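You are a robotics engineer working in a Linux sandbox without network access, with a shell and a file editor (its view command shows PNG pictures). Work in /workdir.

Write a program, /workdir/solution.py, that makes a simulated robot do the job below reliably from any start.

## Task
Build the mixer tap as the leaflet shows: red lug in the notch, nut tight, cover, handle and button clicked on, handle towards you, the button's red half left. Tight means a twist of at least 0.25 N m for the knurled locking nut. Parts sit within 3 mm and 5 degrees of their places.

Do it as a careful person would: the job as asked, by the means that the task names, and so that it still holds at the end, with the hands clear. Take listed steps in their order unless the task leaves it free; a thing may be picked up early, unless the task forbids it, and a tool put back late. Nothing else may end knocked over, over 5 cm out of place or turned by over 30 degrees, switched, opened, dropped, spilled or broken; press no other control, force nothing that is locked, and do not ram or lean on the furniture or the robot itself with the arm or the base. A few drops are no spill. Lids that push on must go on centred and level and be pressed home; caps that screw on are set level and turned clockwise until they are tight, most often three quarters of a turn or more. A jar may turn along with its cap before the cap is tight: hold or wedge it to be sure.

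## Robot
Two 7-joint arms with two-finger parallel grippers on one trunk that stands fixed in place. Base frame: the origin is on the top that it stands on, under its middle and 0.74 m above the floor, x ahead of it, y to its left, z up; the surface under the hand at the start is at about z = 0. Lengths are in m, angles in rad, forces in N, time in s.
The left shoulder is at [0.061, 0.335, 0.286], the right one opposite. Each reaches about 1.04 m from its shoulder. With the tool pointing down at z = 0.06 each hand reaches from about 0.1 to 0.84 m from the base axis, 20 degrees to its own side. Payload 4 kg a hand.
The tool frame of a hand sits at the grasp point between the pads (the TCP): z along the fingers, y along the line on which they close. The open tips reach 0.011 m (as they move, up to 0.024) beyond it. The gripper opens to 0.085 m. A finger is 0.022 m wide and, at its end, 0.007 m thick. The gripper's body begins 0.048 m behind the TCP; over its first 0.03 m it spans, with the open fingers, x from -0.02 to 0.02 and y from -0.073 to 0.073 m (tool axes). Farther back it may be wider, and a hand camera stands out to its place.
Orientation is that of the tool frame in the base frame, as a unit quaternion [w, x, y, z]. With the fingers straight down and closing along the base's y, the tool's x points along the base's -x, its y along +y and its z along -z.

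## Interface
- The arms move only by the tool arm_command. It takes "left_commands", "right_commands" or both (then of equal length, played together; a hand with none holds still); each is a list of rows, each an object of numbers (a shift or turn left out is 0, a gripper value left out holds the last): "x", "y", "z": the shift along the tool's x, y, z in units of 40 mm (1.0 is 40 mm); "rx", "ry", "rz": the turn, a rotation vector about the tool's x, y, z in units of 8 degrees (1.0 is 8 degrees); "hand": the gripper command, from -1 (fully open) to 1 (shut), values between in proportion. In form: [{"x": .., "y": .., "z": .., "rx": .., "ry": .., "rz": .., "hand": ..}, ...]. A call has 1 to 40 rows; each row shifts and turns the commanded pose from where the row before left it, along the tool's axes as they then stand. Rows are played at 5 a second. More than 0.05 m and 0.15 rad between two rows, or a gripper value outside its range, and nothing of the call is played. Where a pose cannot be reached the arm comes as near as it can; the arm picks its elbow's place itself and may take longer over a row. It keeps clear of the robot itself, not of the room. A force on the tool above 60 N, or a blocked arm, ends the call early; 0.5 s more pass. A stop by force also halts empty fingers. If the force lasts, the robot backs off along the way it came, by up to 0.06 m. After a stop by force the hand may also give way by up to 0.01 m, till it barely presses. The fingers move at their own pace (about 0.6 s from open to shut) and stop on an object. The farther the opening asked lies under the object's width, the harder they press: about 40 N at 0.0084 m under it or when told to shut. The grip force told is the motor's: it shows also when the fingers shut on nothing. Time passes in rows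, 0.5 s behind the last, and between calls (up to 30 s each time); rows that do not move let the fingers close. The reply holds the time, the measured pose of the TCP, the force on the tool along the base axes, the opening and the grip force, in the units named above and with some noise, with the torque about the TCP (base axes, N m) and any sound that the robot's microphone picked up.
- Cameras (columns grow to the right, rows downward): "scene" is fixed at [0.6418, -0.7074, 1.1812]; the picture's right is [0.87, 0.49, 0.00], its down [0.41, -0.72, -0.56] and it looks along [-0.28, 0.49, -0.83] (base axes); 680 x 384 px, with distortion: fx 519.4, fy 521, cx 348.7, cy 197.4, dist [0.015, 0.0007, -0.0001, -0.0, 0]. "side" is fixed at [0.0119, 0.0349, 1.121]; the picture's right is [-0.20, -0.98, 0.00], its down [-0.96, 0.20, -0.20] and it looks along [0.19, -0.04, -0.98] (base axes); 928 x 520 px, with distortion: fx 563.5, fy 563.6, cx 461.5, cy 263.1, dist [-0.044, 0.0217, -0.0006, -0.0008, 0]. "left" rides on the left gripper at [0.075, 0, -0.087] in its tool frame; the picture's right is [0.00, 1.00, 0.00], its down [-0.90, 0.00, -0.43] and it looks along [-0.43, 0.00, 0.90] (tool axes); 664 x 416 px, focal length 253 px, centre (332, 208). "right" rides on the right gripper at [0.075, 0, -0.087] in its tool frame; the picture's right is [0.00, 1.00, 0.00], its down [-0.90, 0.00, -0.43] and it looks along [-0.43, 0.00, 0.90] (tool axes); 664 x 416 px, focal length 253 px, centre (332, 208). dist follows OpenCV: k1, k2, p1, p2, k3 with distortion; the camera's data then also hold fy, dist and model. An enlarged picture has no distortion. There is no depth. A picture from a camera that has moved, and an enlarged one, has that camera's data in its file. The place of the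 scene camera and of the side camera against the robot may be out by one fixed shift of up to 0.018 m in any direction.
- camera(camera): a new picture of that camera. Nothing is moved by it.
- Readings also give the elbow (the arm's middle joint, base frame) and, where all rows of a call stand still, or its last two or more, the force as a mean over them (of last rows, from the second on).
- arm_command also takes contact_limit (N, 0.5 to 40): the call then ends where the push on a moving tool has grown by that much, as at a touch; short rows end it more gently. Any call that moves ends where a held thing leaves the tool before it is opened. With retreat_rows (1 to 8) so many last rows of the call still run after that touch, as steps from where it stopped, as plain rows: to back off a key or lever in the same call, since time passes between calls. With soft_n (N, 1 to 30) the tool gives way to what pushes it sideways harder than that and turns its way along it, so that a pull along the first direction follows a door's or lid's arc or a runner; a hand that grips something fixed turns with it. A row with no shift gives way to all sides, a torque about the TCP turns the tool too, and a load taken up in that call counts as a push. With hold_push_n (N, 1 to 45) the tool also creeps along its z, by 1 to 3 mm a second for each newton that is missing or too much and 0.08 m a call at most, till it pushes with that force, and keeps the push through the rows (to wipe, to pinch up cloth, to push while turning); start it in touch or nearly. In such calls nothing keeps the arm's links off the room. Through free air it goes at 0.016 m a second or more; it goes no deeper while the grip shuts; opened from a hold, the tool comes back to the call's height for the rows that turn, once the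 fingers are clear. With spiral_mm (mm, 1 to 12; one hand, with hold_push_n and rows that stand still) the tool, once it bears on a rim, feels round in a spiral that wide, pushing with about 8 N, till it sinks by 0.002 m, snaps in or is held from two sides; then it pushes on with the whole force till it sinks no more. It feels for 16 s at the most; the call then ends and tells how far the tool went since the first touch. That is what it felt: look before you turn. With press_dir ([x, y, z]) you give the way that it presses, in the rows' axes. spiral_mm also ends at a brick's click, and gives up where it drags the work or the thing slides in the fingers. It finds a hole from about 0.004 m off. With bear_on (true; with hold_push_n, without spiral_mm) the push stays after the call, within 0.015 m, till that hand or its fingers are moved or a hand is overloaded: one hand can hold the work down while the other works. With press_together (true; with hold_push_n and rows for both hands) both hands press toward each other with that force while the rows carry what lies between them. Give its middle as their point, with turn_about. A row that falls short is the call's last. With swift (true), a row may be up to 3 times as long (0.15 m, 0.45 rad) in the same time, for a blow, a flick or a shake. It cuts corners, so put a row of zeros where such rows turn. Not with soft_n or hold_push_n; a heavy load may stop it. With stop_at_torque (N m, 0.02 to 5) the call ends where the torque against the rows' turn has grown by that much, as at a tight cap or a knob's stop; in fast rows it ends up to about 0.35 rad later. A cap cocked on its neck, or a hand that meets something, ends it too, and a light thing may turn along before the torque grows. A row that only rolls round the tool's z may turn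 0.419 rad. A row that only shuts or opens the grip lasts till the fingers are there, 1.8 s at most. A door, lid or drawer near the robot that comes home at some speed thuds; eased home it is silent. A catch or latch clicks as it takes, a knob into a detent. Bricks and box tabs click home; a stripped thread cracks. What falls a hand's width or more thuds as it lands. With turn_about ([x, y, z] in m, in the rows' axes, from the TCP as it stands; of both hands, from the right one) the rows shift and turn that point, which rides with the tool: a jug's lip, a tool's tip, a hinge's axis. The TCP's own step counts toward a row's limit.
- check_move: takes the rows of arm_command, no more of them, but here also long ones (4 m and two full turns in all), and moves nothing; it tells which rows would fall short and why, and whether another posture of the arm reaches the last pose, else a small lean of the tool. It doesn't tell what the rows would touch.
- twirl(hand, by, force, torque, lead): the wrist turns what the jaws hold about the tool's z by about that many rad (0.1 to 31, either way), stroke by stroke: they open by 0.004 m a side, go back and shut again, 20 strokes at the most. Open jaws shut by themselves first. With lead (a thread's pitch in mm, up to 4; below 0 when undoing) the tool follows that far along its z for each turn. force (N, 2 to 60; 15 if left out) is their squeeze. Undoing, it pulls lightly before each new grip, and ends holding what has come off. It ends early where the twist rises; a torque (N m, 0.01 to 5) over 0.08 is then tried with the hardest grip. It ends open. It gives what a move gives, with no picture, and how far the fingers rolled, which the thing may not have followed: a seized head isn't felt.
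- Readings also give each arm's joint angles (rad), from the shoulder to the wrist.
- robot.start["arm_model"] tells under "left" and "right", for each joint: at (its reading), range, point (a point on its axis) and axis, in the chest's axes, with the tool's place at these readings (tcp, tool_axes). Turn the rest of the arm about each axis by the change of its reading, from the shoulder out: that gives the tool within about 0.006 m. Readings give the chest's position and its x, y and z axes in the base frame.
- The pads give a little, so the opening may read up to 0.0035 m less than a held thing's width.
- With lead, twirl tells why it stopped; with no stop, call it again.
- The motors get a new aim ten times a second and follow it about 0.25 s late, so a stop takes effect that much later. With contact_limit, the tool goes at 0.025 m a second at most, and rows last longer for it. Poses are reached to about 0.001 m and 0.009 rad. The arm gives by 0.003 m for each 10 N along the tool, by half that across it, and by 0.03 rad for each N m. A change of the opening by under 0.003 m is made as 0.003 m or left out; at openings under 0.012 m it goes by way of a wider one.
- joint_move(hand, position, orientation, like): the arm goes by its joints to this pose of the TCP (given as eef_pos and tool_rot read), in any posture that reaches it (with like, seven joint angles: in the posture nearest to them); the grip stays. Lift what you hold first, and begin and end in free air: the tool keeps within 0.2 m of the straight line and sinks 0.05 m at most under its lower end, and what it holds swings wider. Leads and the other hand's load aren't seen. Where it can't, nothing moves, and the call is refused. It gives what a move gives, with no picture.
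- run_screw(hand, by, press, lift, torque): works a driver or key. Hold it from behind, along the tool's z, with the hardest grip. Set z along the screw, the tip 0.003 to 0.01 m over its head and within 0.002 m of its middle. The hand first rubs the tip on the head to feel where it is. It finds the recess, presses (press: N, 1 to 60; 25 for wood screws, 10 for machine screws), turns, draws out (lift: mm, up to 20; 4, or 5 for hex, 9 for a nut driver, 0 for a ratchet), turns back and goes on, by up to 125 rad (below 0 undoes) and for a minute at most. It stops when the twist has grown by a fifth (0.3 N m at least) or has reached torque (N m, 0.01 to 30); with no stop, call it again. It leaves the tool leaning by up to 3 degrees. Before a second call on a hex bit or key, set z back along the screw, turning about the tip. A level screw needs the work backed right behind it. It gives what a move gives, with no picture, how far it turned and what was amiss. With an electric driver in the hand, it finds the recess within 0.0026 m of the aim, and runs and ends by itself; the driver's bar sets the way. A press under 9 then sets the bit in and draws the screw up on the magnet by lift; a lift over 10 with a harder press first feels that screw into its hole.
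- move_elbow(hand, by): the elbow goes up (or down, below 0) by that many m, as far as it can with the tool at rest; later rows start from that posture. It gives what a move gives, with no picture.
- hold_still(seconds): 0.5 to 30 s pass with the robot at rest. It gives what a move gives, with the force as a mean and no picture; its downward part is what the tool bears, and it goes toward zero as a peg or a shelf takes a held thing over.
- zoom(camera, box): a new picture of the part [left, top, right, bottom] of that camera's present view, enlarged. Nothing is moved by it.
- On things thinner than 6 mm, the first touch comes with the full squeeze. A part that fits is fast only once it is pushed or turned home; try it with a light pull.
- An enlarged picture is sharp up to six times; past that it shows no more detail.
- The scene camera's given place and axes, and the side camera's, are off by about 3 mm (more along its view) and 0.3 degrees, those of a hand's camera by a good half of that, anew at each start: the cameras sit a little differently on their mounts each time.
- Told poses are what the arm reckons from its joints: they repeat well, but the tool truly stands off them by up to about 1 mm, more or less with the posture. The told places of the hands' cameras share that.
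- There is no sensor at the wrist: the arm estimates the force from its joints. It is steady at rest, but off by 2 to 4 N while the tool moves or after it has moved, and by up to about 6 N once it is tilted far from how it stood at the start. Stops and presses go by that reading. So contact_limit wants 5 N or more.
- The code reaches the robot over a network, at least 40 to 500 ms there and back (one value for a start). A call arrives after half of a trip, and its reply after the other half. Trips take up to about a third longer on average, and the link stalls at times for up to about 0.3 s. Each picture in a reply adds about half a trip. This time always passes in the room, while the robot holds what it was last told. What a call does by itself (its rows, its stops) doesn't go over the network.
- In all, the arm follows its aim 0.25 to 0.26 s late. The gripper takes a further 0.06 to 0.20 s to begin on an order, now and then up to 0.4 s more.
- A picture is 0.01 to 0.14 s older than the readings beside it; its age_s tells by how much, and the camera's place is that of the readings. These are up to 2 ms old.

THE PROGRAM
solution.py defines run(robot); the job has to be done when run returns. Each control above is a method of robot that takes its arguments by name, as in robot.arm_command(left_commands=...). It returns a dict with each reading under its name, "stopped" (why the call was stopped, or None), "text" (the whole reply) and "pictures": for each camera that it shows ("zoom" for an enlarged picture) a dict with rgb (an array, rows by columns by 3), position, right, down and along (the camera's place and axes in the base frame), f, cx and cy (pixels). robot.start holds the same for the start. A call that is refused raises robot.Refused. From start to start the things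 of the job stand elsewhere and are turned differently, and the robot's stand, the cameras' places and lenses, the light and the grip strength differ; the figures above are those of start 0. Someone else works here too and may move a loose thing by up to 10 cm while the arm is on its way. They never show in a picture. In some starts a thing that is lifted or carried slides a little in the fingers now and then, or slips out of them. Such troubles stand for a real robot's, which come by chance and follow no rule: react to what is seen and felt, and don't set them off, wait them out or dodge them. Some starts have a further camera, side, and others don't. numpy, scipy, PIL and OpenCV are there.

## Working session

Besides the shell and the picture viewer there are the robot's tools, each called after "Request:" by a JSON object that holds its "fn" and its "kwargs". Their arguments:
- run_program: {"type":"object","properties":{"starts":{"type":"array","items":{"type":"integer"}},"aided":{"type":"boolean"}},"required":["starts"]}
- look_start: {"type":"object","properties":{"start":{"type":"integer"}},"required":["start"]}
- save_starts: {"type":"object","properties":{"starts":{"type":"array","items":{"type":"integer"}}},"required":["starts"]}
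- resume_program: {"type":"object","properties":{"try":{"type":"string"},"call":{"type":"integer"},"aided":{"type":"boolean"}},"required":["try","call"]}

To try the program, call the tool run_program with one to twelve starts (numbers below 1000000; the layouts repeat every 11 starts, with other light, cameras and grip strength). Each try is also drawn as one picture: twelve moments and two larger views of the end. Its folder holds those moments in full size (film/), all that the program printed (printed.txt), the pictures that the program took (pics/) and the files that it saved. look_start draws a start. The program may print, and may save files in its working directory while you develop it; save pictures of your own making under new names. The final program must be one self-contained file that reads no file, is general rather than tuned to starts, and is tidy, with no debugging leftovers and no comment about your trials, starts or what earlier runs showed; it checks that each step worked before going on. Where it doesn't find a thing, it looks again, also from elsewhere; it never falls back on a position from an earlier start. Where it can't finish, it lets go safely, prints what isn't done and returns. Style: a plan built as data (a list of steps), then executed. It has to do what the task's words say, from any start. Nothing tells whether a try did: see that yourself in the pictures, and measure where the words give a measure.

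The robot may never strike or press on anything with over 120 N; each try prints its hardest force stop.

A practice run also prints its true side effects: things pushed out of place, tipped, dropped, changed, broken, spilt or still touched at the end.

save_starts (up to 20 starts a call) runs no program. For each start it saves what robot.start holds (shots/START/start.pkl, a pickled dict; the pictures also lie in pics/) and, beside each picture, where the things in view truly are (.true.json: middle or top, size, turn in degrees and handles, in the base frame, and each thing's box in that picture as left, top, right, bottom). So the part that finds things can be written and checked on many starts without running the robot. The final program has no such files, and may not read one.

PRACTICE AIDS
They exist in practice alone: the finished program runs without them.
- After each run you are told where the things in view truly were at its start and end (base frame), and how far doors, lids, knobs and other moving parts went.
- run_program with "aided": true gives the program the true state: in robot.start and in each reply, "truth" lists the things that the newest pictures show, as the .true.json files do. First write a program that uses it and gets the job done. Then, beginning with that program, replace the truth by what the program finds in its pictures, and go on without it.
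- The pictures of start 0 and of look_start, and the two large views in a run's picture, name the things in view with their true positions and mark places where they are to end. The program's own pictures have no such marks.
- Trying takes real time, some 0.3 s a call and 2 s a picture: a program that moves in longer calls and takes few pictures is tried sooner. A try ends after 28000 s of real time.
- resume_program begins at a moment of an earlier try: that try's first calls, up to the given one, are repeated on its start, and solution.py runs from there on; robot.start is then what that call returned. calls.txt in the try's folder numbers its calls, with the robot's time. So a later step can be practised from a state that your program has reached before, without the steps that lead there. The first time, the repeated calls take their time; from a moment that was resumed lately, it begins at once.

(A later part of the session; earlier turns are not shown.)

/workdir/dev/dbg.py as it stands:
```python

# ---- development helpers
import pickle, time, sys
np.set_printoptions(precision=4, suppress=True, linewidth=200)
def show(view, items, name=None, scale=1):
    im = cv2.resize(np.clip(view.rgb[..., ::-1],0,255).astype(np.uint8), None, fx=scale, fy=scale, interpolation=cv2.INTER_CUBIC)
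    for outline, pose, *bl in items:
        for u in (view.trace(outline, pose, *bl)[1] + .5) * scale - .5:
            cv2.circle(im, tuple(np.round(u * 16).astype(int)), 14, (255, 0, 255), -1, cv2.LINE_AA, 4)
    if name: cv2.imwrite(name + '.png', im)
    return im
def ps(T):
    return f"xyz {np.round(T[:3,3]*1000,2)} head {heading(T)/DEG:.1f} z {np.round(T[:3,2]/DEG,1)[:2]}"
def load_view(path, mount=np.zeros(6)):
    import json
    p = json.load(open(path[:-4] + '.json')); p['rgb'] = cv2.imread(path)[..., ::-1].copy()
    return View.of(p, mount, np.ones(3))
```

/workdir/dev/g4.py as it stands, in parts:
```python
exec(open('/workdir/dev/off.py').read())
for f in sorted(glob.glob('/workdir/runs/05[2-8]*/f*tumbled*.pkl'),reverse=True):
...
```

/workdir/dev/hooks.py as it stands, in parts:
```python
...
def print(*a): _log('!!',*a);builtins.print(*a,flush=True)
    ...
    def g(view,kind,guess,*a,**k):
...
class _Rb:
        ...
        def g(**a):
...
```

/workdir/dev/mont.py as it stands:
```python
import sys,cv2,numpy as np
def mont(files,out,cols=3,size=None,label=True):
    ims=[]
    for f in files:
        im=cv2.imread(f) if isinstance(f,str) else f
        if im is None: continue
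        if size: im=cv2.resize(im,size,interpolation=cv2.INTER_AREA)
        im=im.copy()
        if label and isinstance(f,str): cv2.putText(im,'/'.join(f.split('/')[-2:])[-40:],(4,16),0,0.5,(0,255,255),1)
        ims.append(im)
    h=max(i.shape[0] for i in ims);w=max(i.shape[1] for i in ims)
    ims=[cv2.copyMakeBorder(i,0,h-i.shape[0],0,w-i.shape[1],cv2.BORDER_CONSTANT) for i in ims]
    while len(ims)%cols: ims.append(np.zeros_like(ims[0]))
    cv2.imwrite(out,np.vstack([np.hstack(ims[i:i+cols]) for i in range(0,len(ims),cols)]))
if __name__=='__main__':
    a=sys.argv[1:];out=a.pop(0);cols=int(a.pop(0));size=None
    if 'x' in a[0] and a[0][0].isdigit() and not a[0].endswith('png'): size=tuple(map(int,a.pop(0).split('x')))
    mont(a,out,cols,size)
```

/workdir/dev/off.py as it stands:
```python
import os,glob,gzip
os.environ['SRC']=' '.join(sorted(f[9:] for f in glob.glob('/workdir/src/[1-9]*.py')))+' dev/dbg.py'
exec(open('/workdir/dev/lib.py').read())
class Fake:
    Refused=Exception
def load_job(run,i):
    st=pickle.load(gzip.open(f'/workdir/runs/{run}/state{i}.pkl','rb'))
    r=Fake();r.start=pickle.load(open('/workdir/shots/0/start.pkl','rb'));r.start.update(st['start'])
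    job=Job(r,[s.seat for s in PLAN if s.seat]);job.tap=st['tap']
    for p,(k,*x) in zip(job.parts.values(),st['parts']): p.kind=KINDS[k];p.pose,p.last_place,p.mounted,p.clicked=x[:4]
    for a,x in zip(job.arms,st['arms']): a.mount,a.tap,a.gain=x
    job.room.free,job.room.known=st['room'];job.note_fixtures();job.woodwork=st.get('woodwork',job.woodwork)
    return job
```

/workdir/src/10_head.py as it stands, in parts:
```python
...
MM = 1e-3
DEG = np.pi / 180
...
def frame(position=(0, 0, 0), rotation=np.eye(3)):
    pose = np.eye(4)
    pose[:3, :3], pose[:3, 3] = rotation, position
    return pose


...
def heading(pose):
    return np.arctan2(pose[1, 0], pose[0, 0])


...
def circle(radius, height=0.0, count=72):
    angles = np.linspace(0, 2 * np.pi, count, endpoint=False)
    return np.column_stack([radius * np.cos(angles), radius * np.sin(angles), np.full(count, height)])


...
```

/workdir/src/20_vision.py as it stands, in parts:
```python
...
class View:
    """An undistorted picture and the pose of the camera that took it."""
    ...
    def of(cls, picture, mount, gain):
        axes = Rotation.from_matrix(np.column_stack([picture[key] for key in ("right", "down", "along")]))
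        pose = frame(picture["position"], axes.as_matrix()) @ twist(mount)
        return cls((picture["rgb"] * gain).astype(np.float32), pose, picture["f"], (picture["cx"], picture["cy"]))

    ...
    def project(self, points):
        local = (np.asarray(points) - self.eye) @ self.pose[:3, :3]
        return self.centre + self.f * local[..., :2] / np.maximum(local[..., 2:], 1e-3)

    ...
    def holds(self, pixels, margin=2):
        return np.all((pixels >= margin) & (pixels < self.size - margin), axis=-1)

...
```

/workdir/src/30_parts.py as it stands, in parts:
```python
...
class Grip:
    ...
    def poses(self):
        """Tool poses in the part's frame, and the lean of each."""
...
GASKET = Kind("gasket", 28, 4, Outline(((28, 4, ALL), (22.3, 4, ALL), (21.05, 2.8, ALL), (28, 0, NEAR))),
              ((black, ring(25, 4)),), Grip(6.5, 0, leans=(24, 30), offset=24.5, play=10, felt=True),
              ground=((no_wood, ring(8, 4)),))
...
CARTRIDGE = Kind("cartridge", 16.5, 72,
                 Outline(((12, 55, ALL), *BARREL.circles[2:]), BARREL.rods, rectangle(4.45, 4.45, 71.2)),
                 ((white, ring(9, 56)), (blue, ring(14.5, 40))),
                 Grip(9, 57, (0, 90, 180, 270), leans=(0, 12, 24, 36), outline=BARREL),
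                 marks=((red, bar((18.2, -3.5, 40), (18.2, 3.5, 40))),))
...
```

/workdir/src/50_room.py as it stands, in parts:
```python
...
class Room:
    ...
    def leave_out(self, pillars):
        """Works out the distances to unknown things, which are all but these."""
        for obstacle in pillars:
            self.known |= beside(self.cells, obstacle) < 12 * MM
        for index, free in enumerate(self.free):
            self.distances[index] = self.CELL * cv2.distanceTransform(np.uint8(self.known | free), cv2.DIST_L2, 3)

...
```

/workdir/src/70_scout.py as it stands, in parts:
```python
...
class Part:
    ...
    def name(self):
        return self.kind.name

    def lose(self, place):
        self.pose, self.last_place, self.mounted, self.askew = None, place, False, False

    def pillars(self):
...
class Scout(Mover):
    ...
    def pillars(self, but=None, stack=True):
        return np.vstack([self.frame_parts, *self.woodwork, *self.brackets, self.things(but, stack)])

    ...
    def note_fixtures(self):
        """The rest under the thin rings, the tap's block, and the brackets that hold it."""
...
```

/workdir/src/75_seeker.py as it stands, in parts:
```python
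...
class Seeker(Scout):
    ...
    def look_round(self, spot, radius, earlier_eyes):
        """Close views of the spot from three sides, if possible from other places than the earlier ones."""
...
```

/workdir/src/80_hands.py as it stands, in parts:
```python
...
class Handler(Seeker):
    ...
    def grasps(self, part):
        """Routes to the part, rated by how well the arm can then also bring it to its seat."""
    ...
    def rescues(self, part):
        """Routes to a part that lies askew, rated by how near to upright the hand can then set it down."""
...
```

Request:
{"fn": "run_program", "kwargs": {"starts": [76,77,78,79,80,81,82,83,84]}}

```text
start 76: the program ran to its end; ended at 6769 s after 2192 calls; force stops 0; side effects: none; picture: runs/063_start76/film.png
truly, at the start (base frame, m): base gasket middle [0.255, 0.562, 0.016], turned -59.0 degrees; plinth ring middle [0.407, 0.288, 0.007], turned 74.0 degrees; slide ring middle [0.3, 0.489, 0.016], turned -59.0 degrees; swivel spout middle [0.195, 0.16, 0.036], turned 25.0 degrees; slide ring middle [0.345, 0.416, 0.016], turned -59.0 degrees; valve cartridge middle [0.074, 0.448, 0.036], turned -72.0 degrees; knurled locking nut middle [0.051, 0.224, 0.008], turned 114.0 degrees; dome cover middle [0.289, 0.01, 0.012], turned 171.0 degrees; tap handle middle [0.391, 0.168, 0.017], turned 129.0 degrees; hot and cold button middle [0.419, 0.073, 0.006], turned -150.0 degrees; prop block middle [0.225, -0.123, 0.017], turned -90.0 degrees; ring rest middle [0.3, 0.489, 0.007], turned -59.0 degrees; mixer tap leaflet middle [0.566, 0.233, 0.133], turned -91.0 degrees; tap carton middle [0.63, 0.67, 0.035], turned -86.0 degrees
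truly, at the end (base frame, m): base gasket middle [0.047, 0.407, 0.002], turned 98.0 degrees; plinth ring middle [0.407, 0.288, 0.007], turned 74.0 degrees; slide ring middle [0.298, 0.491, 0.016], turned -59.0 degrees; swivel spout middle [0.195, 0.16, 0.036], turned 25.0 degrees; slide ring middle [0.342, 0.417, 0.016], turned -59.0 degrees; valve cartridge middle [0.073, 0.448, 0.036], turned -72.0 degrees; knurled locking nut middle [0.051, 0.224, 0.008], turned 114.0 degrees; dome cover middle [0.289, 0.01, 0.012], turned 171.0 degrees; tap handle middle [0.391, 0.168, 0.017], turned 129.0 degrees; hot and cold button middle [0.419, 0.073, 0.006], turned -150.0 degrees; prop block middle [0.225, -0.123, 0.017], turned -90.0 degrees
gasket on the body: the part slipped out of the fingers
gasket on the body: no hand gets at the gasket
gasket on the body: the gasket isn't in the fingers
gasket on the body: the gasket isn't in the fingers
gasket on the body: the gasket isn't in the fingers
gasket on the body: no hand gets at the gasket
gasket on the body: not found: gasket
Not done: gasket on the body; plinth ring on the gasket; lower slide ring on; room made for the spout; spout on; upper slide ring on; cartridge in, its red lug in the notch; nut tight; spout towards the robot; dome cover clicked on; handle clicked on, towards the robot; button clicked on, red half left; spout still towards the robot

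start 77: the program ran to its end; ended at 676 s after 393 calls; force stops 0; side effects: none; picture: runs/063_start77/film.png
truly, at the start (base frame, m): base gasket middle [0.3, 0.277, 0.016], turned -103.0 degrees; plinth ring middle [0.454, 0.182, 0.007], turned -124.0 degrees; slide ring middle [0.281, 0.193, 0.016], turned -103.0 degrees; swivel spout middle [0.135, -0.094, 0.025], turned 175.0 degrees; slide ring middle [0.262, 0.109, 0.016], turned -103.0 degrees; valve cartridge middle [0.385, -0.094, 0.036], turned 128.0 degrees; knurled locking nut middle [0.179, 0.221, 0.008], turned -7.0 degrees; dome cover middle [0.334, -0.371, 0.012], turned 140.0 degrees; tap handle middle [0.205, -0.274, 0.017], turned 72.0 degrees; hot and cold button middle [0.342, -0.294, 0.006], turned -140.0 degrees; mixer tap leaflet middle [0.596, -0.152, 0.133], turned -97.0 degrees; tap carton middle [0.63, 0.37, 0.035], turned -86.0 degrees; ring rest middle [0.281, 0.193, 0.007], turned -103.0 degrees
truly, at the end (base frame, m): base gasket middle [0.255, -0.1, 0.032], turned -22.0 degrees; plinth ring middle [0.255, -0.1, 0.041], turned 151.0 degrees; slide ring middle [0.255, -0.1, 0.049], turned -77.0 degrees; swivel spout middle [0.177, -0.1, 0.086], turned -90.0 degrees; slide ring middle [0.255, -0.1, 0.105], turned -163.0 degrees; valve cartridge middle [0.254, -0.1, 0.116], turned -90.0 degrees; knurled locking nut middle [0.255, -0.1, 0.115], turned -99.0 degrees; dome cover middle [0.255, -0.1, 0.12], turned -146.0 degrees; tap handle middle [0.221, -0.101, 0.153], turned -89.0 degrees; hot and cold button middle [0.255, -0.1, 0.164], turned -89.0 degrees; prop block middle [0.225, -0.423, 0.017], turned -90.0 degrees; mixer tap leaflet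 middle [0.596, -0.152, 0.133], turned -97.0 degrees; ring rest middle [0.286, 0.193, 0.007], turned -101.0 degrees
The tap is built.

start 78: the program ran to its end; ended at 694 s after 405 calls; force stops 0; side effects: none; picture: runs/063_start78/film.png
truly, at the start (base frame, m): base gasket middle [0.168, 0.331, 0.016], turned -85.0 degrees; plinth ring middle [0.076, 0.202, 0.007], turned -134.0 degrees; slide ring middle [0.175, 0.245, 0.016], turned -85.0 degrees; swivel spout middle [0.372, -0.063, 0.025], turned -178.0 degrees; slide ring middle [0.183, 0.16, 0.016], turned -85.0 degrees; valve cartridge middle [0.252, 0.268, 0.036], turned -156.0 degrees; knurled locking nut middle [0.305, 0.116, 0.008], turned -144.0 degrees; dome cover middle [0.296, -0.397, 0.012], turned -138.0 degrees; tap handle middle [0.18, -0.289, 0.017], turned 110.0 degrees; hot and cold button middle [0.416, -0.338, 0.006], turned -84.0 degrees; mixer tap leaflet middle [0.543, -0.056, 0.133], turned -98.0 degrees; tap carton middle [0.58, 0.42, 0.035], turned -86.0 degrees; ring rest middle [0.175, 0.245, 0.007], turned -85.0 degrees
truly, at the end (base frame, m): base gasket middle [0.205, -0.049, 0.032], turned -32.0 degrees; plinth ring middle [0.205, -0.049, 0.041], turned 62.0 degrees; slide ring middle [0.205, -0.049, 0.049], turned 15.0 degrees; swivel spout middle [0.127, -0.049, 0.086], turned -91.0 degrees; slide ring middle [0.204, -0.05, 0.105], turned -66.0 degrees; valve cartridge middle [0.203, -0.05, 0.116], turned -90.0 degrees; knurled locking nut middle [0.205, -0.05, 0.115], turned -133.0 degrees; dome cover middle [0.205, -0.05, 0.12], turned -61.0 degrees; tap handle middle [0.17, -0.05, 0.153], turned -91.0 degrees; hot and cold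 button middle [0.205, -0.05, 0.164], turned -90.0 degrees; mixer tap leaflet middle [0.543, -0.056, 0.133], turned -98.0 degrees; ring rest middle [0.176, 0.247, 0.007], turned -83.0 degrees; prop block middle [0.175, -0.373, 0.017], turned -90.0 degrees
The tap is built.

start 79: the program ran to its end; ended at 679 s after 428 calls; force stops 0; side effects: none; picture: runs/063_start79/film.png
truly, at the start (base frame, m): base gasket middle [0.238, 0.341, 0.016], turned -94.0 degrees; plinth ring middle [0.321, 0.293, 0.007], turned -143.0 degrees; slide ring middle [0.231, 0.255, 0.016], turned -94.0 degrees; swivel spout middle [0.105, -0.189, 0.025], turned -103.0 degrees; slide ring middle [0.225, 0.17, 0.016], turned -94.0 degrees; valve cartridge middle [0.136, -0.012, 0.036], turned -70.0 degrees; knurled locking nut middle [0.013, 0.151, 0.008], turned -5.0 degrees; dome cover middle [0.329, -0.289, 0.012], turned 167.0 degrees; tap handle middle [0.337, -0.177, 0.017], turned 97.0 degrees; hot and cold button middle [0.4, -0.307, 0.006], turned 163.0 degrees; mixer tap leaflet middle [0.518, 0.094, 0.133], turned -85.0 degrees; tap carton middle [0.63, 0.47, 0.035], turned -86.0 degrees; ring rest middle [0.231, 0.255, 0.007], turned -94.0 degrees
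truly, at the end (base frame, m): base gasket middle [0.255, 0.0, 0.032], turned -58.0 degrees; plinth ring middle [0.255, 0.0, 0.041], turned -102.0 degrees; slide ring middle [0.254, 0.0, 0.105], turned -120.0 degrees; swivel spout middle [0.177, 0.001, 0.086], turned -90.0 degrees; slide ring middle [0.255, 0.0, 0.049], turned -76.0 degrees; valve cartridge middle [0.254, 0.0, 0.116], turned -90.0 degrees; knurled locking nut middle [0.255, 0.0, 0.115], turned -36.0 degrees; dome cover middle [0.255, 0.0, 0.12], turned 137.0 degrees; tap handle middle [0.221, 0.0, 0.153], turned -91.0 degrees; hot and cold button middle [0.256, 0.0, 0.164], turned -90.0 degrees; mixer tap leaflet middle [0.518, 0.094, 0.133], turned -85.0 degrees; ring rest middle [0.234, 0.257, 0.007], turned -93.0 degrees; prop block middle [0.225, -0.323, 0.017], turned -90.0 degrees
spout on: the spout sits 2 mm high and 6 degrees round
The tap is built.

start 80: the program ran to its end; ended at 814 s after 461 calls; force stops 0; side effects: none; picture: runs/063_start80/film.png
truly, at the start (base frame, m): base gasket middle [0.139, 0.23, 0.016], turned -74.0 degrees; plinth ring middle [0.397, 0.176, 0.007], turned -11.0 degrees; slide ring middle [0.163, 0.148, 0.016], turned -74.0 degrees; swivel spout middle [0.17, -0.101, 0.036], turned 37.0 degrees; slide ring middle [0.187, 0.065, 0.016], turned -74.0 degrees; valve cartridge middle [0.366, -0.124, 0.036], turned 90.0 degrees; knurled locking nut middle [0.433, 0.277, 0.008], turned 148.0 degrees; dome cover middle [0.415, -0.37, 0.012], turned -163.0 degrees; tap handle middle [0.293, -0.286, 0.017], turned -90.0 degrees; hot and cold button middle [0.393, -0.281, 0.006], turned 3.0 degrees; mixer tap leaflet middle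 [0.572, -0.181, 0.133], turned -91.0 degrees; tap carton middle [0.63, 0.37, 0.035], turned -86.0 degrees; ring rest middle [0.163, 0.148, 0.007], turned -74.0 degrees
truly, at the end (base frame, m): base gasket middle [0.255, -0.1, 0.032], turned -54.0 degrees; plinth ring middle [0.255, -0.099, 0.041], turned -69.0 degrees; slide ring middle [0.255, -0.1, 0.105], turned -134.0 degrees; swivel spout middle [0.177, -0.1, 0.086], turned -90.0 degrees; slide ring middle [0.255, -0.101, 0.049], turned -120.0 degrees; valve cartridge middle [0.253, -0.099, 0.116], turned -90.0 degrees; knurled locking nut middle [0.255, -0.1, 0.115], turned 69.0 degrees; dome cover middle [0.255, -0.1, 0.12], turned -148.0 degrees; tap handle middle [0.221, -0.1, 0.153], turned -89.0 degrees; hot and cold button middle [0.255, -0.099, 0.164], turned -90.0 degrees; mixer tap leaflet middle [0.572, -0.181, 0.133], turned -91.0 degrees; ring rest middle [0.166, 0.147, 0.007], turned -72.0 degrees; prop block middle [0.225, -0.423, 0.017], turned -90.0 degrees
cartridge in, its red lug in the notch: the part slipped out of the fingers
The tap is built.

start 81: the program ran to its end; ended at 744 s after 423 calls; force stops 0; side effects: none; picture: runs/063_start81/film.png
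truly, at the start (base frame, m): base gasket middle [0.201, 0.278, 0.016], turned -93.0 degrees; plinth ring middle [-0.029, 0.094, 0.007], turned -91.0 degrees; slide ring middle [0.195, 0.192, 0.016], turned -93.0 degrees; swivel spout middle [0.263, -0.058, 0.037], turned -156.0 degrees; slide ring middle [0.19, 0.106, 0.016], turned -93.0 degrees; valve cartridge middle [0.248, 0.391, 0.036], turned 154.0 degrees; knurled locking nut middle [0.403, 0.224, 0.008], turned 101.0 degrees; dome cover middle [0.354, -0.421, 0.012], turned 2.0 degrees; tap handle middle [0.21, -0.241, 0.017], turned 87.0 degrees; hot and cold button middle [0.285, -0.325, 0.006], turned -10.0 degrees; mixer tap leaflet middle [0.51, -0.047, 0.133], turned -86.0 degrees; tap carton middle [0.58, 0.42, 0.035], turned -86.0 degrees; ring rest middle [0.195, 0.192, 0.007], turned -93.0 degrees
truly, at the end (base frame, m): base gasket middle [0.205, -0.051, 0.032], turned -26.0 degrees; plinth ring middle [0.205, -0.05, 0.041], turned -118.0 degrees; slide ring middle [0.206, -0.05, 0.049], turned -76.0 degrees; swivel spout middle [0.127, -0.05, 0.086], turned -90.0 degrees; slide ring middle [0.204, -0.05, 0.105], turned -82.0 degrees; valve cartridge middle [0.204, -0.05, 0.116], turned -89.0 degrees; knurled locking nut middle [0.205, -0.05, 0.115], turned 66.0 degrees; dome cover middle [0.205, -0.05, 0.12], turned 91.0 degrees; tap handle middle [0.171, -0.05, 0.153], turned -91.0 degrees; hot and cold button middle [0.206, -0.05, 0.164], turned -91.0 degrees; mixer tap leaflet middle [0.51, -0.047, 0.133], turned -86.0 degrees; prop block middle [0.175, -0.373, 0.017], turned -90.0 degrees; ring rest middle [0.196, 0.193, 0.007], turned -93.0 degrees
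spout on: the part slipped out of the fingers
The tap is built.

start 82: the program ran to its end; ended at 797 s after 472 calls; force stops 0; side effects: none; picture: runs/063_start82/film.png
truly, at the start (base frame, m): base gasket middle [0.225, 0.331, 0.016], turned -90.0 degrees; plinth ring middle [0.122, 0.163, 0.007], turned -150.0 degrees; slide ring middle [0.225, 0.245, 0.016], turned -90.0 degrees; swivel spout middle [0.088, -0.219, 0.025], turned -104.0 degrees; slide ring middle [0.225, 0.159, 0.016], turned -90.0 degrees; valve cartridge middle [0.473, 0.393, 0.036], turned 137.0 degrees; knurled locking nut middle [0.322, 0.16, 0.008], turned -77.0 degrees; dome cover middle [0.316, -0.38, 0.012], turned -51.0 degrees; tap handle middle [0.37, -0.1, 0.017], turned -78.0 degrees; hot and cold button middle [0.351, -0.183, 0.006], turned -51.0 degrees; tap carton middle [0.63, 0.47, 0.035], turned -86.0 degrees; mixer tap leaflet middle [0.564, 0.075, 0.133], turned -86.0 degrees; ring rest middle [0.225, 0.245, 0.007], turned -90.0 degrees
truly, at the end (base frame, m): base gasket middle [0.254, 0.0, 0.032], turned -59.0 degrees; plinth ring middle [0.255, 0.001, 0.041], turned -149.0 degrees; slide ring middle [0.256, 0.0, 0.049], turned -117.0 degrees; swivel spout middle [0.177, 0.002, 0.086], turned -91.0 degrees; slide ring middle [0.254, 0.0, 0.105], turned -119.0 degrees; valve cartridge middle [0.253, 0.001, 0.116], turned -91.0 degrees; knurled locking nut middle [0.255, 0.0, 0.115], turned -132.0 degrees; dome cover middle [0.255, 0.0, 0.12], turned 114.0 degrees; tap handle middle [0.22, 0.001, 0.153], turned -91.0 degrees; hot and cold button middle [0.254, 0.001, 0.164], turned -88.0 degrees; prop block middle [0.225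, -0.323, 0.017], turned -90.0 degrees; mixer tap leaflet middle [0.564, 0.075, 0.133], turned -86.0 degrees; ring rest middle [0.228, 0.246, 0.007], turned -88.0 degrees
cartridge in, its red lug in the notch: the part slipped out of the fingers
The tap is built.

start 83: the program ran to its end; ended at 773 s after 405 calls; force stops 0; side effects: none; picture: runs/063_start83/film.png
truly, at the start (base frame, m): base gasket middle [0.169, 0.175, 0.016], turned -112.0 degrees; plinth ring middle [0.399, -0.036, 0.007], turned 57.0 degrees; slide ring middle [0.137, 0.095, 0.016], turned -112.0 degrees; swivel spout middle [0.177, -0.188, 0.036], turned 171.0 degrees; slide ring middle [0.105, 0.015, 0.016], turned -112.0 degrees; valve cartridge middle [0.025, 0.22, 0.036], turned 59.0 degrees; knurled locking nut middle [0.364, 0.297, 0.008], turned -145.0 degrees; dome cover middle [0.434, -0.34, 0.012], turned 90.0 degrees; tap handle middle [0.317, -0.245, 0.017], turned 87.0 degrees; hot and cold button middle [0.366, -0.141, 0.006], turned 46.0 degrees; mixer tap leaflet middle [0.588, 0.048, 0.133], turned -87.0 degrees
truly, at the end (base frame, m): base gasket middle [0.254, -0.05, 0.032], turned 169.0 degrees; plinth ring middle [0.255, -0.05, 0.041], turned 100.0 degrees; slide ring middle [0.256, -0.05, 0.049], turned -118.0 degrees; swivel spout middle [0.177, -0.05, 0.086], turned -90.0 degrees; slide ring middle [0.254, -0.05, 0.105], turned -60.0 degrees; valve cartridge middle [0.254, -0.05, 0.116], turned -90.0 degrees; knurled locking nut middle [0.255, -0.05, 0.115], turned 180.0 degrees; dome cover middle [0.255, -0.05, 0.12], turned -165.0 degrees; tap handle middle [0.221, -0.05, 0.153], turned -91.0 degrees; hot and cold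 button middle [0.255, -0.05, 0.164], turned -90.0 degrees; ring rest middle [0.135, 0.095, 0.007], turned -114.0 degrees; mixer tap leaflet middle [0.588, 0.048, 0.133], turned -87.0 degrees; prop block middle [0.225, -0.373, 0.017], turned -90.0 degrees
The tap is built.

start 84: the program ran to its end; ended at 899 s after 444 calls; force stops 0; side effects: none; picture: runs/063_start84/film.png
truly, at the start (base frame, m): base gasket middle [0.404, 0.308, 0.016], turned -118.0 degrees; plinth ring middle [0.132, 0.243, 0.007], turned 76.0 degrees; slide ring middle [0.364, 0.232, 0.016], turned -118.0 degrees; swivel spout middle [-0.072, 0.119, 0.025], turned -33.0 degrees; slide ring middle [0.324, 0.156, 0.016], turned -118.0 degrees; valve cartridge middle [0.446, 0.14, 0.036], turned 169.0 degrees; knurled locking nut middle [0.329, 0.354, 0.008], turned -90.0 degrees; dome cover middle [0.071, -0.191, 0.012], turned -142.0 degrees; tap handle middle [0.238, -0.029, 0.017], turned 165.0 degrees; hot and cold button middle [0.098, -0.09, 0.006], turned 118.0 degrees; mixer tap leaflet middle [0.424, -0.089, 0.133], turned -136.0 degrees; ring rest middle [0.364, 0.232, 0.007], turned -118.0 degrees
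truly, at the end (base frame, m): base gasket middle [0.181, 0.103, 0.032], turned 154.0 degrees; plinth ring middle [0.18, 0.102, 0.041], turned 46.0 degrees; slide ring middle [0.18, 0.102, 0.049], turned -133.0 degrees; swivel spout middle [0.126, 0.159, 0.086], turned -136.0 degrees; slide ring middle [0.18, 0.104, 0.105], turned -105.0 degrees; valve cartridge middle [0.18, 0.103, 0.116], turned -135.0 degrees; knurled locking nut middle [0.18, 0.102, 0.115], turned -172.0 degrees; dome cover middle [0.18, 0.102, 0.12], turned 2.0 degrees; tap handle middle [0.157, 0.127, 0.153], turned -137.0 degrees; hot and cold button middle [0.181, 0.102, 0.164], turned -135.0 degrees; ring rest middle [0.366, 0.232, 0.007], turned -119.0 degrees; mixer tap leaflet middle [0.424, -0.089, 0.133], turned -136.0 degrees; hose carton middle [0.12, -0.502, 0.025], turned -140.0 degrees; prop block middle [-0.069, -0.105, 0.017], turned -135.0 degrees
solution.py:2173: RuntimeWarning: invalid value encountered in arccos
  z=T[:3,2];return f"yaw {heading(T)/DEG:.0f} lean {np.arccos(-z[2])/DEG:.0f}"
cartridge in, its red lug in the notch: the part slipped out of the fingers
The tap is built.
```

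```bash
cd /workdir && awk '/=== 3/{f=1} f' runs/063_start76/log.txt | grep "tumbled\|!!\|examine 0.[1-9]\|examine 1\|left the" | cut -c1-170 | awk '!/q 0.[0-3]/' | head -40; f=$(grep tumbled runs/063_start76/log.txt | awk '$3>0.55{print $1}' | head -1); g=$(grep tumbled runs/063_start76/log.txt | awk '$3>0.39&&$3<0.55{print $1}' | head -1); python3 dev/mont.py my/m.png 1 runs/063_start76/$f.jpg runs/063_start76/$g.jpg
```

```text
   #94 t137 l arm_c33  p[278.9 466.4 151. ] F[ 0.4 -1.1 -0.6] w0.0 heard: thud stopped in row 12 (left hand): the held thing left the tool; the commanded pose is now the 
!! gasket on the body: the part slipped out of the fingers
    f018_tumbled_gasket q 0.40 spot [299. 274.   0.] xyz [269. 284.  45.] tilt 73 19s
    f022_tumbled_gasket q 0.40 spot [199. 219.   0.] xyz [187. 173.  35.] tilt 73 16s
  examine 0.40 askew
    f036_tumbled_gasket q 0.50 spot [311. 415.   0.] xyz [342. 417.  15.] tilt 2 18s
  examine 0.50 askew
!! gasket on the body: no hand gets at the gasket
    f054_tumbled_gasket q 0.52 spot [ -32. -237.    0.] xyz [ -33. -215.   70.] tilt 71 18s
    f060_tumbled_gasket q 0.41 spot [210. 274.   0.] xyz [243. 282.  43.] tilt 79 29s
  examine 0.41 askew
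!! gasket on the body: the gasket isn't in the fingers
    f080_tumbled_gasket q 0.40 spot [ 554. -164.    0.] xyz [ 569. -174.   30.] tilt 94 28s
    f086_tumbled_gasket q 0.40 spot [211. 276.   0.] xyz [210. 245.  43.] tilt 66 19s
  examine 0.40 askew
    f095_tumbled_gasket q 0.40 spot [ -16. -144.    0.] xyz [ -45. -157.   22.] tilt 53 18s
!! gasket on the body: the gasket isn't in the fingers
    f097_tumbled_gasket q 0.44 spot [199. 221.   0.] xyz [190. 179.  52.] tilt 71 19s
  examine 0.40 askew
    f108_tumbled_gasket q 0.41 spot [199. 195.   0.] xyz [192. 179.  48.] tilt 90 19s
  examine 0.40 askew
    f115_tumbled_gasket q 0.48 spot [ -16. -209.    0.] xyz [ -46. -212.   24.] tilt 60 21s
  examine 0.48 askew
!! gasket on the body: the gasket isn't in the fingers
    f127_tumbled_gasket q 0.55 spot [ -58. -292.    0.] xyz [ -73. -260.   37.] tilt 77 18s
    f137_tumbled_gasket q 0.40 spot [244. 146.   0.] xyz [208. 126.  43.] tilt 100 22s
  examine 0.40 askew
    f145_tumbled_gasket q 0.41 spot [ 553. -173.    0.] xyz [ 568. -176.   28.] tilt 97 32s
  examine 0.41 askew
    f154_tumbled_gasket q 0.42 spot [199. 197.   0.] xyz [193. 168.  28.] tilt 90 20s
  examine 0.42 askew
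!! gasket on the body: no hand gets at the gasket
    f171_tumbled_gasket q 0.49 spot [ -15. -207.    0.] xyz [ -37. -191.   35.] tilt 58 19s
    f185_tumbled_gasket q 0.40 spot [ -17. -138.    0.] xyz [ -45. -111.   22.] tilt 53 21s
!! gasket on the body: not found: gasket
!! Not done: gasket on the body; plinth ring on the gasket; lower slide ring on; room made for the spout; spout on; upper slide ring on; cartridge in, its red lug in the [ WARN:0@0.014] global loadsave.cpp:275 findDecoder imread_('runs/063_start76/.jpg'): can't open/read file: check file path/integrity
```

View /workdir/my/m.png

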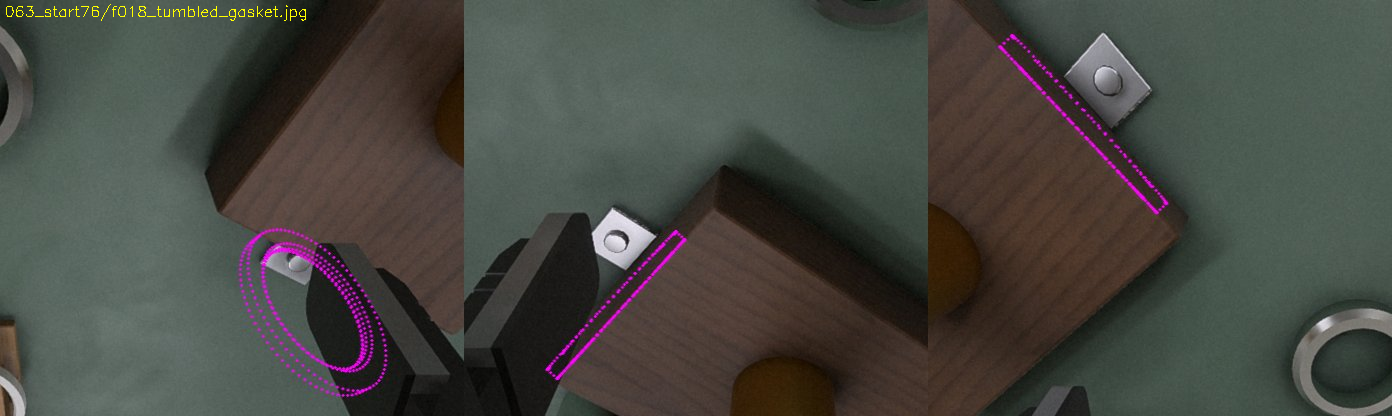

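```bash
cd /workdir && cat > dev/h3.py <<'E'
exec(open('/workdir/dev/off.py').read())
import json
from PIL import Image
run,pt=sys.argv[1],np.array(eval(sys.argv[2]))*1e-3
out=[]
for f in sorted(glob.glob(f'/workdir/runs/{run}/pics/*_left.json')+glob.glob(f'/workdir/runs/{run}/pics/*_right.json'),key=lambda f:int(f.split('/')[-1].split('_')[0]))[int(sys.argv[3]):int(sys.argv[4])]:
    d=json.load(open(f));d['rgb']=np.array(Image.open(f[:-4]+'png').convert('RGB'))
    v=View.of(d,np.zeros(6),np.ones(3));p=v.project(pt)
    if v.holds(p,10):
        im=cv2.copyMakeBorder(d['rgb'],60,60,60,60,cv2.BORDER_CONSTANT)[int(p[1]):int(p[1])+120,int(p[0]):int(p[0])+120]
        im=cv2.resize(im,None,fx=2.5,fy=2.5,interpolation=cv2.INTER_CUBIC)[...,::-1].copy();cv2.circle(im,(150,150),2,(255,0,255),-1)
        cv2.putText(im,f.split('/')[-1][:-5]+str(np.round(v.eye*1000).astype(int)),(2,14),0,0.45,(0,255,255));out.append(im)
out=out[:12];out+=[out[0]*0]*(-len(out)%6)
cv2.imwrite('/workdir/my/m.png',np.vstack([np.hstack(out[i:i+6]) for i in range(0,len(out),6)]))
E
python3 dev/h3.py 063_start76 "(47,407,2)" 6 48
```

```text
(no output)
```

View /workdir/my/m.png

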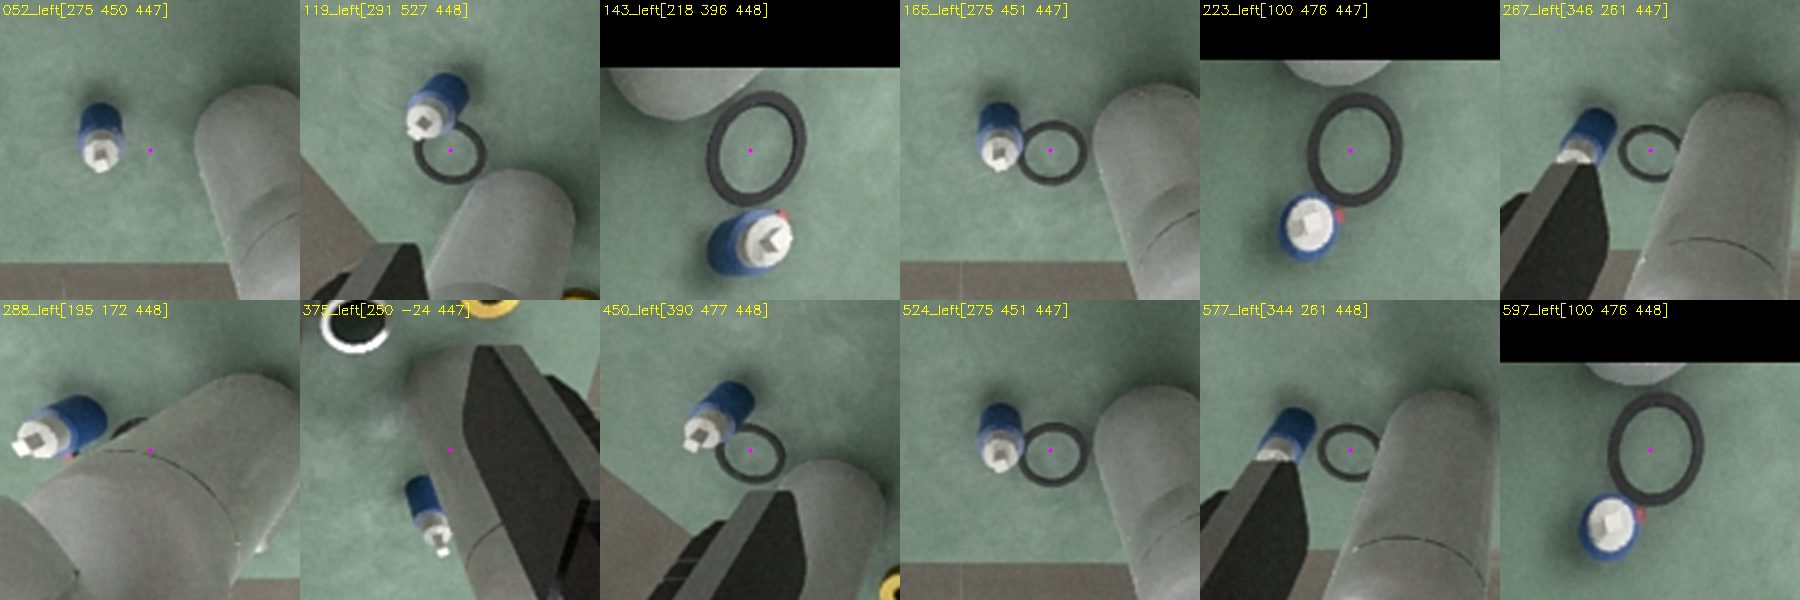

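```bash
cd /workdir && cat > dev/h4.py <<'E'
exec(open('/workdir/dev/off.py').read())
job=load_job('063_start76',3)
P=list(job.parts.values());g=P[0];c=[p for p in P if p.kind is CARTRIDGE][0]
g.kind=GASKET;g.pose=frame((0.047,0.407,0))
def show_routes(name):
    for what,f in(('grasps',job.grasps),('rescues',job.rescues)):
        rs=sorted(f(g),key=lambda r:r.cost)
        print(name,what,len(rs),[(r.arm.name[0],round(r.cost,1),round(heading(r.poses[2])/DEG),round(np.arccos(-r.poses[2][2,2])/DEG)) for r in rs[:4]])
show_routes('as is')
c.pose=None;c.lose(np.zeros(3));show_routes('no cartridge')
job.take=lambda ch:print('look routes',len(list(ch))) or 1/0
g.pose=None
try: list(job.look_round(np.array([0.047,0.407,0]),0.07,[]))
except ZeroDivisionError: pass
E
python3 dev/h4.py; grep -c "odd spots" runs/063_start76/log.txt; grep "odd spots" runs/063_start76/log.txt | grep -E "\[[3-6][0-9]\.0, (39|40|41)[0-9]" | head -5
```

```text
as is grasps 0 []
as is rescues 0 []
no cartridge grasps 0 []
no cartridge rescues 0 []
look routes 0
88
  odd spots [[60.0, 402.0], [369.0, 75.0]]
  odd spots [[54.0, 406.0], [346.0, 833.0]]
  odd spots [[57.0, 403.0], [-49.0, 540.0]]
  odd spots [[47.0, 407.0], [253.0, 548.0]]
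  odd spots [[65.0, 411.0], [199.0, 222.0]]
```

```bash
cd /workdir && cat > dev/h5.py <<'E'
exec(open('/workdir/dev/off.py').read())
job=load_job('063_start76',3)
P=list(job.parts.values())
for p in P: p.lose(np.zeros(3))
job.woodwork=job.woodwork[-1:];job.tap[:2,3]=(0.255,-0.1)
for a in job.arms: a.tap=job.tap
job.note_fixtures()
job.room.free[:,(job.room.cells[...,0]>-0.12)&(job.room.cells[...,0]<0.5)&(abs(job.room.cells[...,1])<0.7)]=True;job.room.leave_out(job.pillars())
def can(p,xy):
    p.kind=p.seat.kind;p.pose=frame((*xy,0))
    r='G' if any(True for _ in job.grasps(p)) else 'r' if any(True for _ in job.rescues(p)) else '.'
    p.pose=None;return r
def look(xy):
    n=[0];job.take=lambda ch:n.__setitem__(0,any(True for _ in ch)) or 1/0
    try: list(job.look_round(np.array([*xy,0]),0.07,[]))
    except ZeroDivisionError: return 'L' if n[0] else '-'
sel=[P[i] for i in eval(sys.argv[1])]
print([p.name for p in sel])
for name,c,radii,az in(('shoulder',(0.061,0.335),(75,90,110,135),range(-135,136,45)),('mast',(0,0),(80,100,125),range(-90,91,45))):
    print(name,list(az))
    for r in radii:
        print(r,' '.join(''.join(can(p,xy) for p in sel)+look(xy) for a in az for xy in [np.array(c)+r*MM*np.array([np.cos(a*DEG),np.sin(a*DEG)])]),flush=True)
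E
time python3 dev/h5.py "[0,2,6,9]"
```

```text
Traceback (most recent call last):
  File "/workdir/dev/h5.py", line 7, in <module>
    job.note_fixtures()
    ~~~~~~~~~~~~~~~~~^^
  File "lib", line 1419, in note_fixtures
TypeError: 'NoneType' object is not subscriptable

real	0m0.813s
user	0m0.939s
sys	0m0.068s
```

```bash
cd /workdir; ls; wc -l src/*; cat mk.sh build.sh; ls runs | tail -15
```

```text
build.sh
dev
mk.sh
my
pics
runs
shots
solution.py
src
src_bak_ctx5
src_bak_ctx6
src_bak_ctx7
src_bak_ctx8
src_bak_ctx8b
src_old1
src_old2
start0
   122 src/10_head.py
    72 src/15_colour.py
   225 src/20_vision.py
   289 src/30_parts.py
   158 src/35_fallen.py
   228 src/40_arm.py
   113 src/50_room.py
    64 src/60_mover.py
   245 src/70_scout.py
   116 src/75_seeker.py
   236 src/80_hands.py
   176 src/85_job.py
    58 src/90_plan.py
  2102 total
#!/bin/bash
# dev build; extra python lines as arguments
cd /workdir; cat src/[1-9]*.py dev/dbg.py dev/hooks.py > solution.py; for l in "$@"; do echo "$l" >> solution.py; done; python3 -m py_compile solution.py && rm -rf __pycache__; python3 -m pyflakes solution.py 2>/dev/null | head
#!/bin/bash
# usage: build.sh files...  -> solution.py
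cd /workdir; cat "$@" > solution.py; python3 -m py_compile solution.py && rm -rf __pycache__
061_start15
061_start19
061_start23
061_start27
061_start31
062_start3
063_start76
063_start77
063_start78
063_start79
063_start80
063_start81
063_start82
063_start83
063_start84
```

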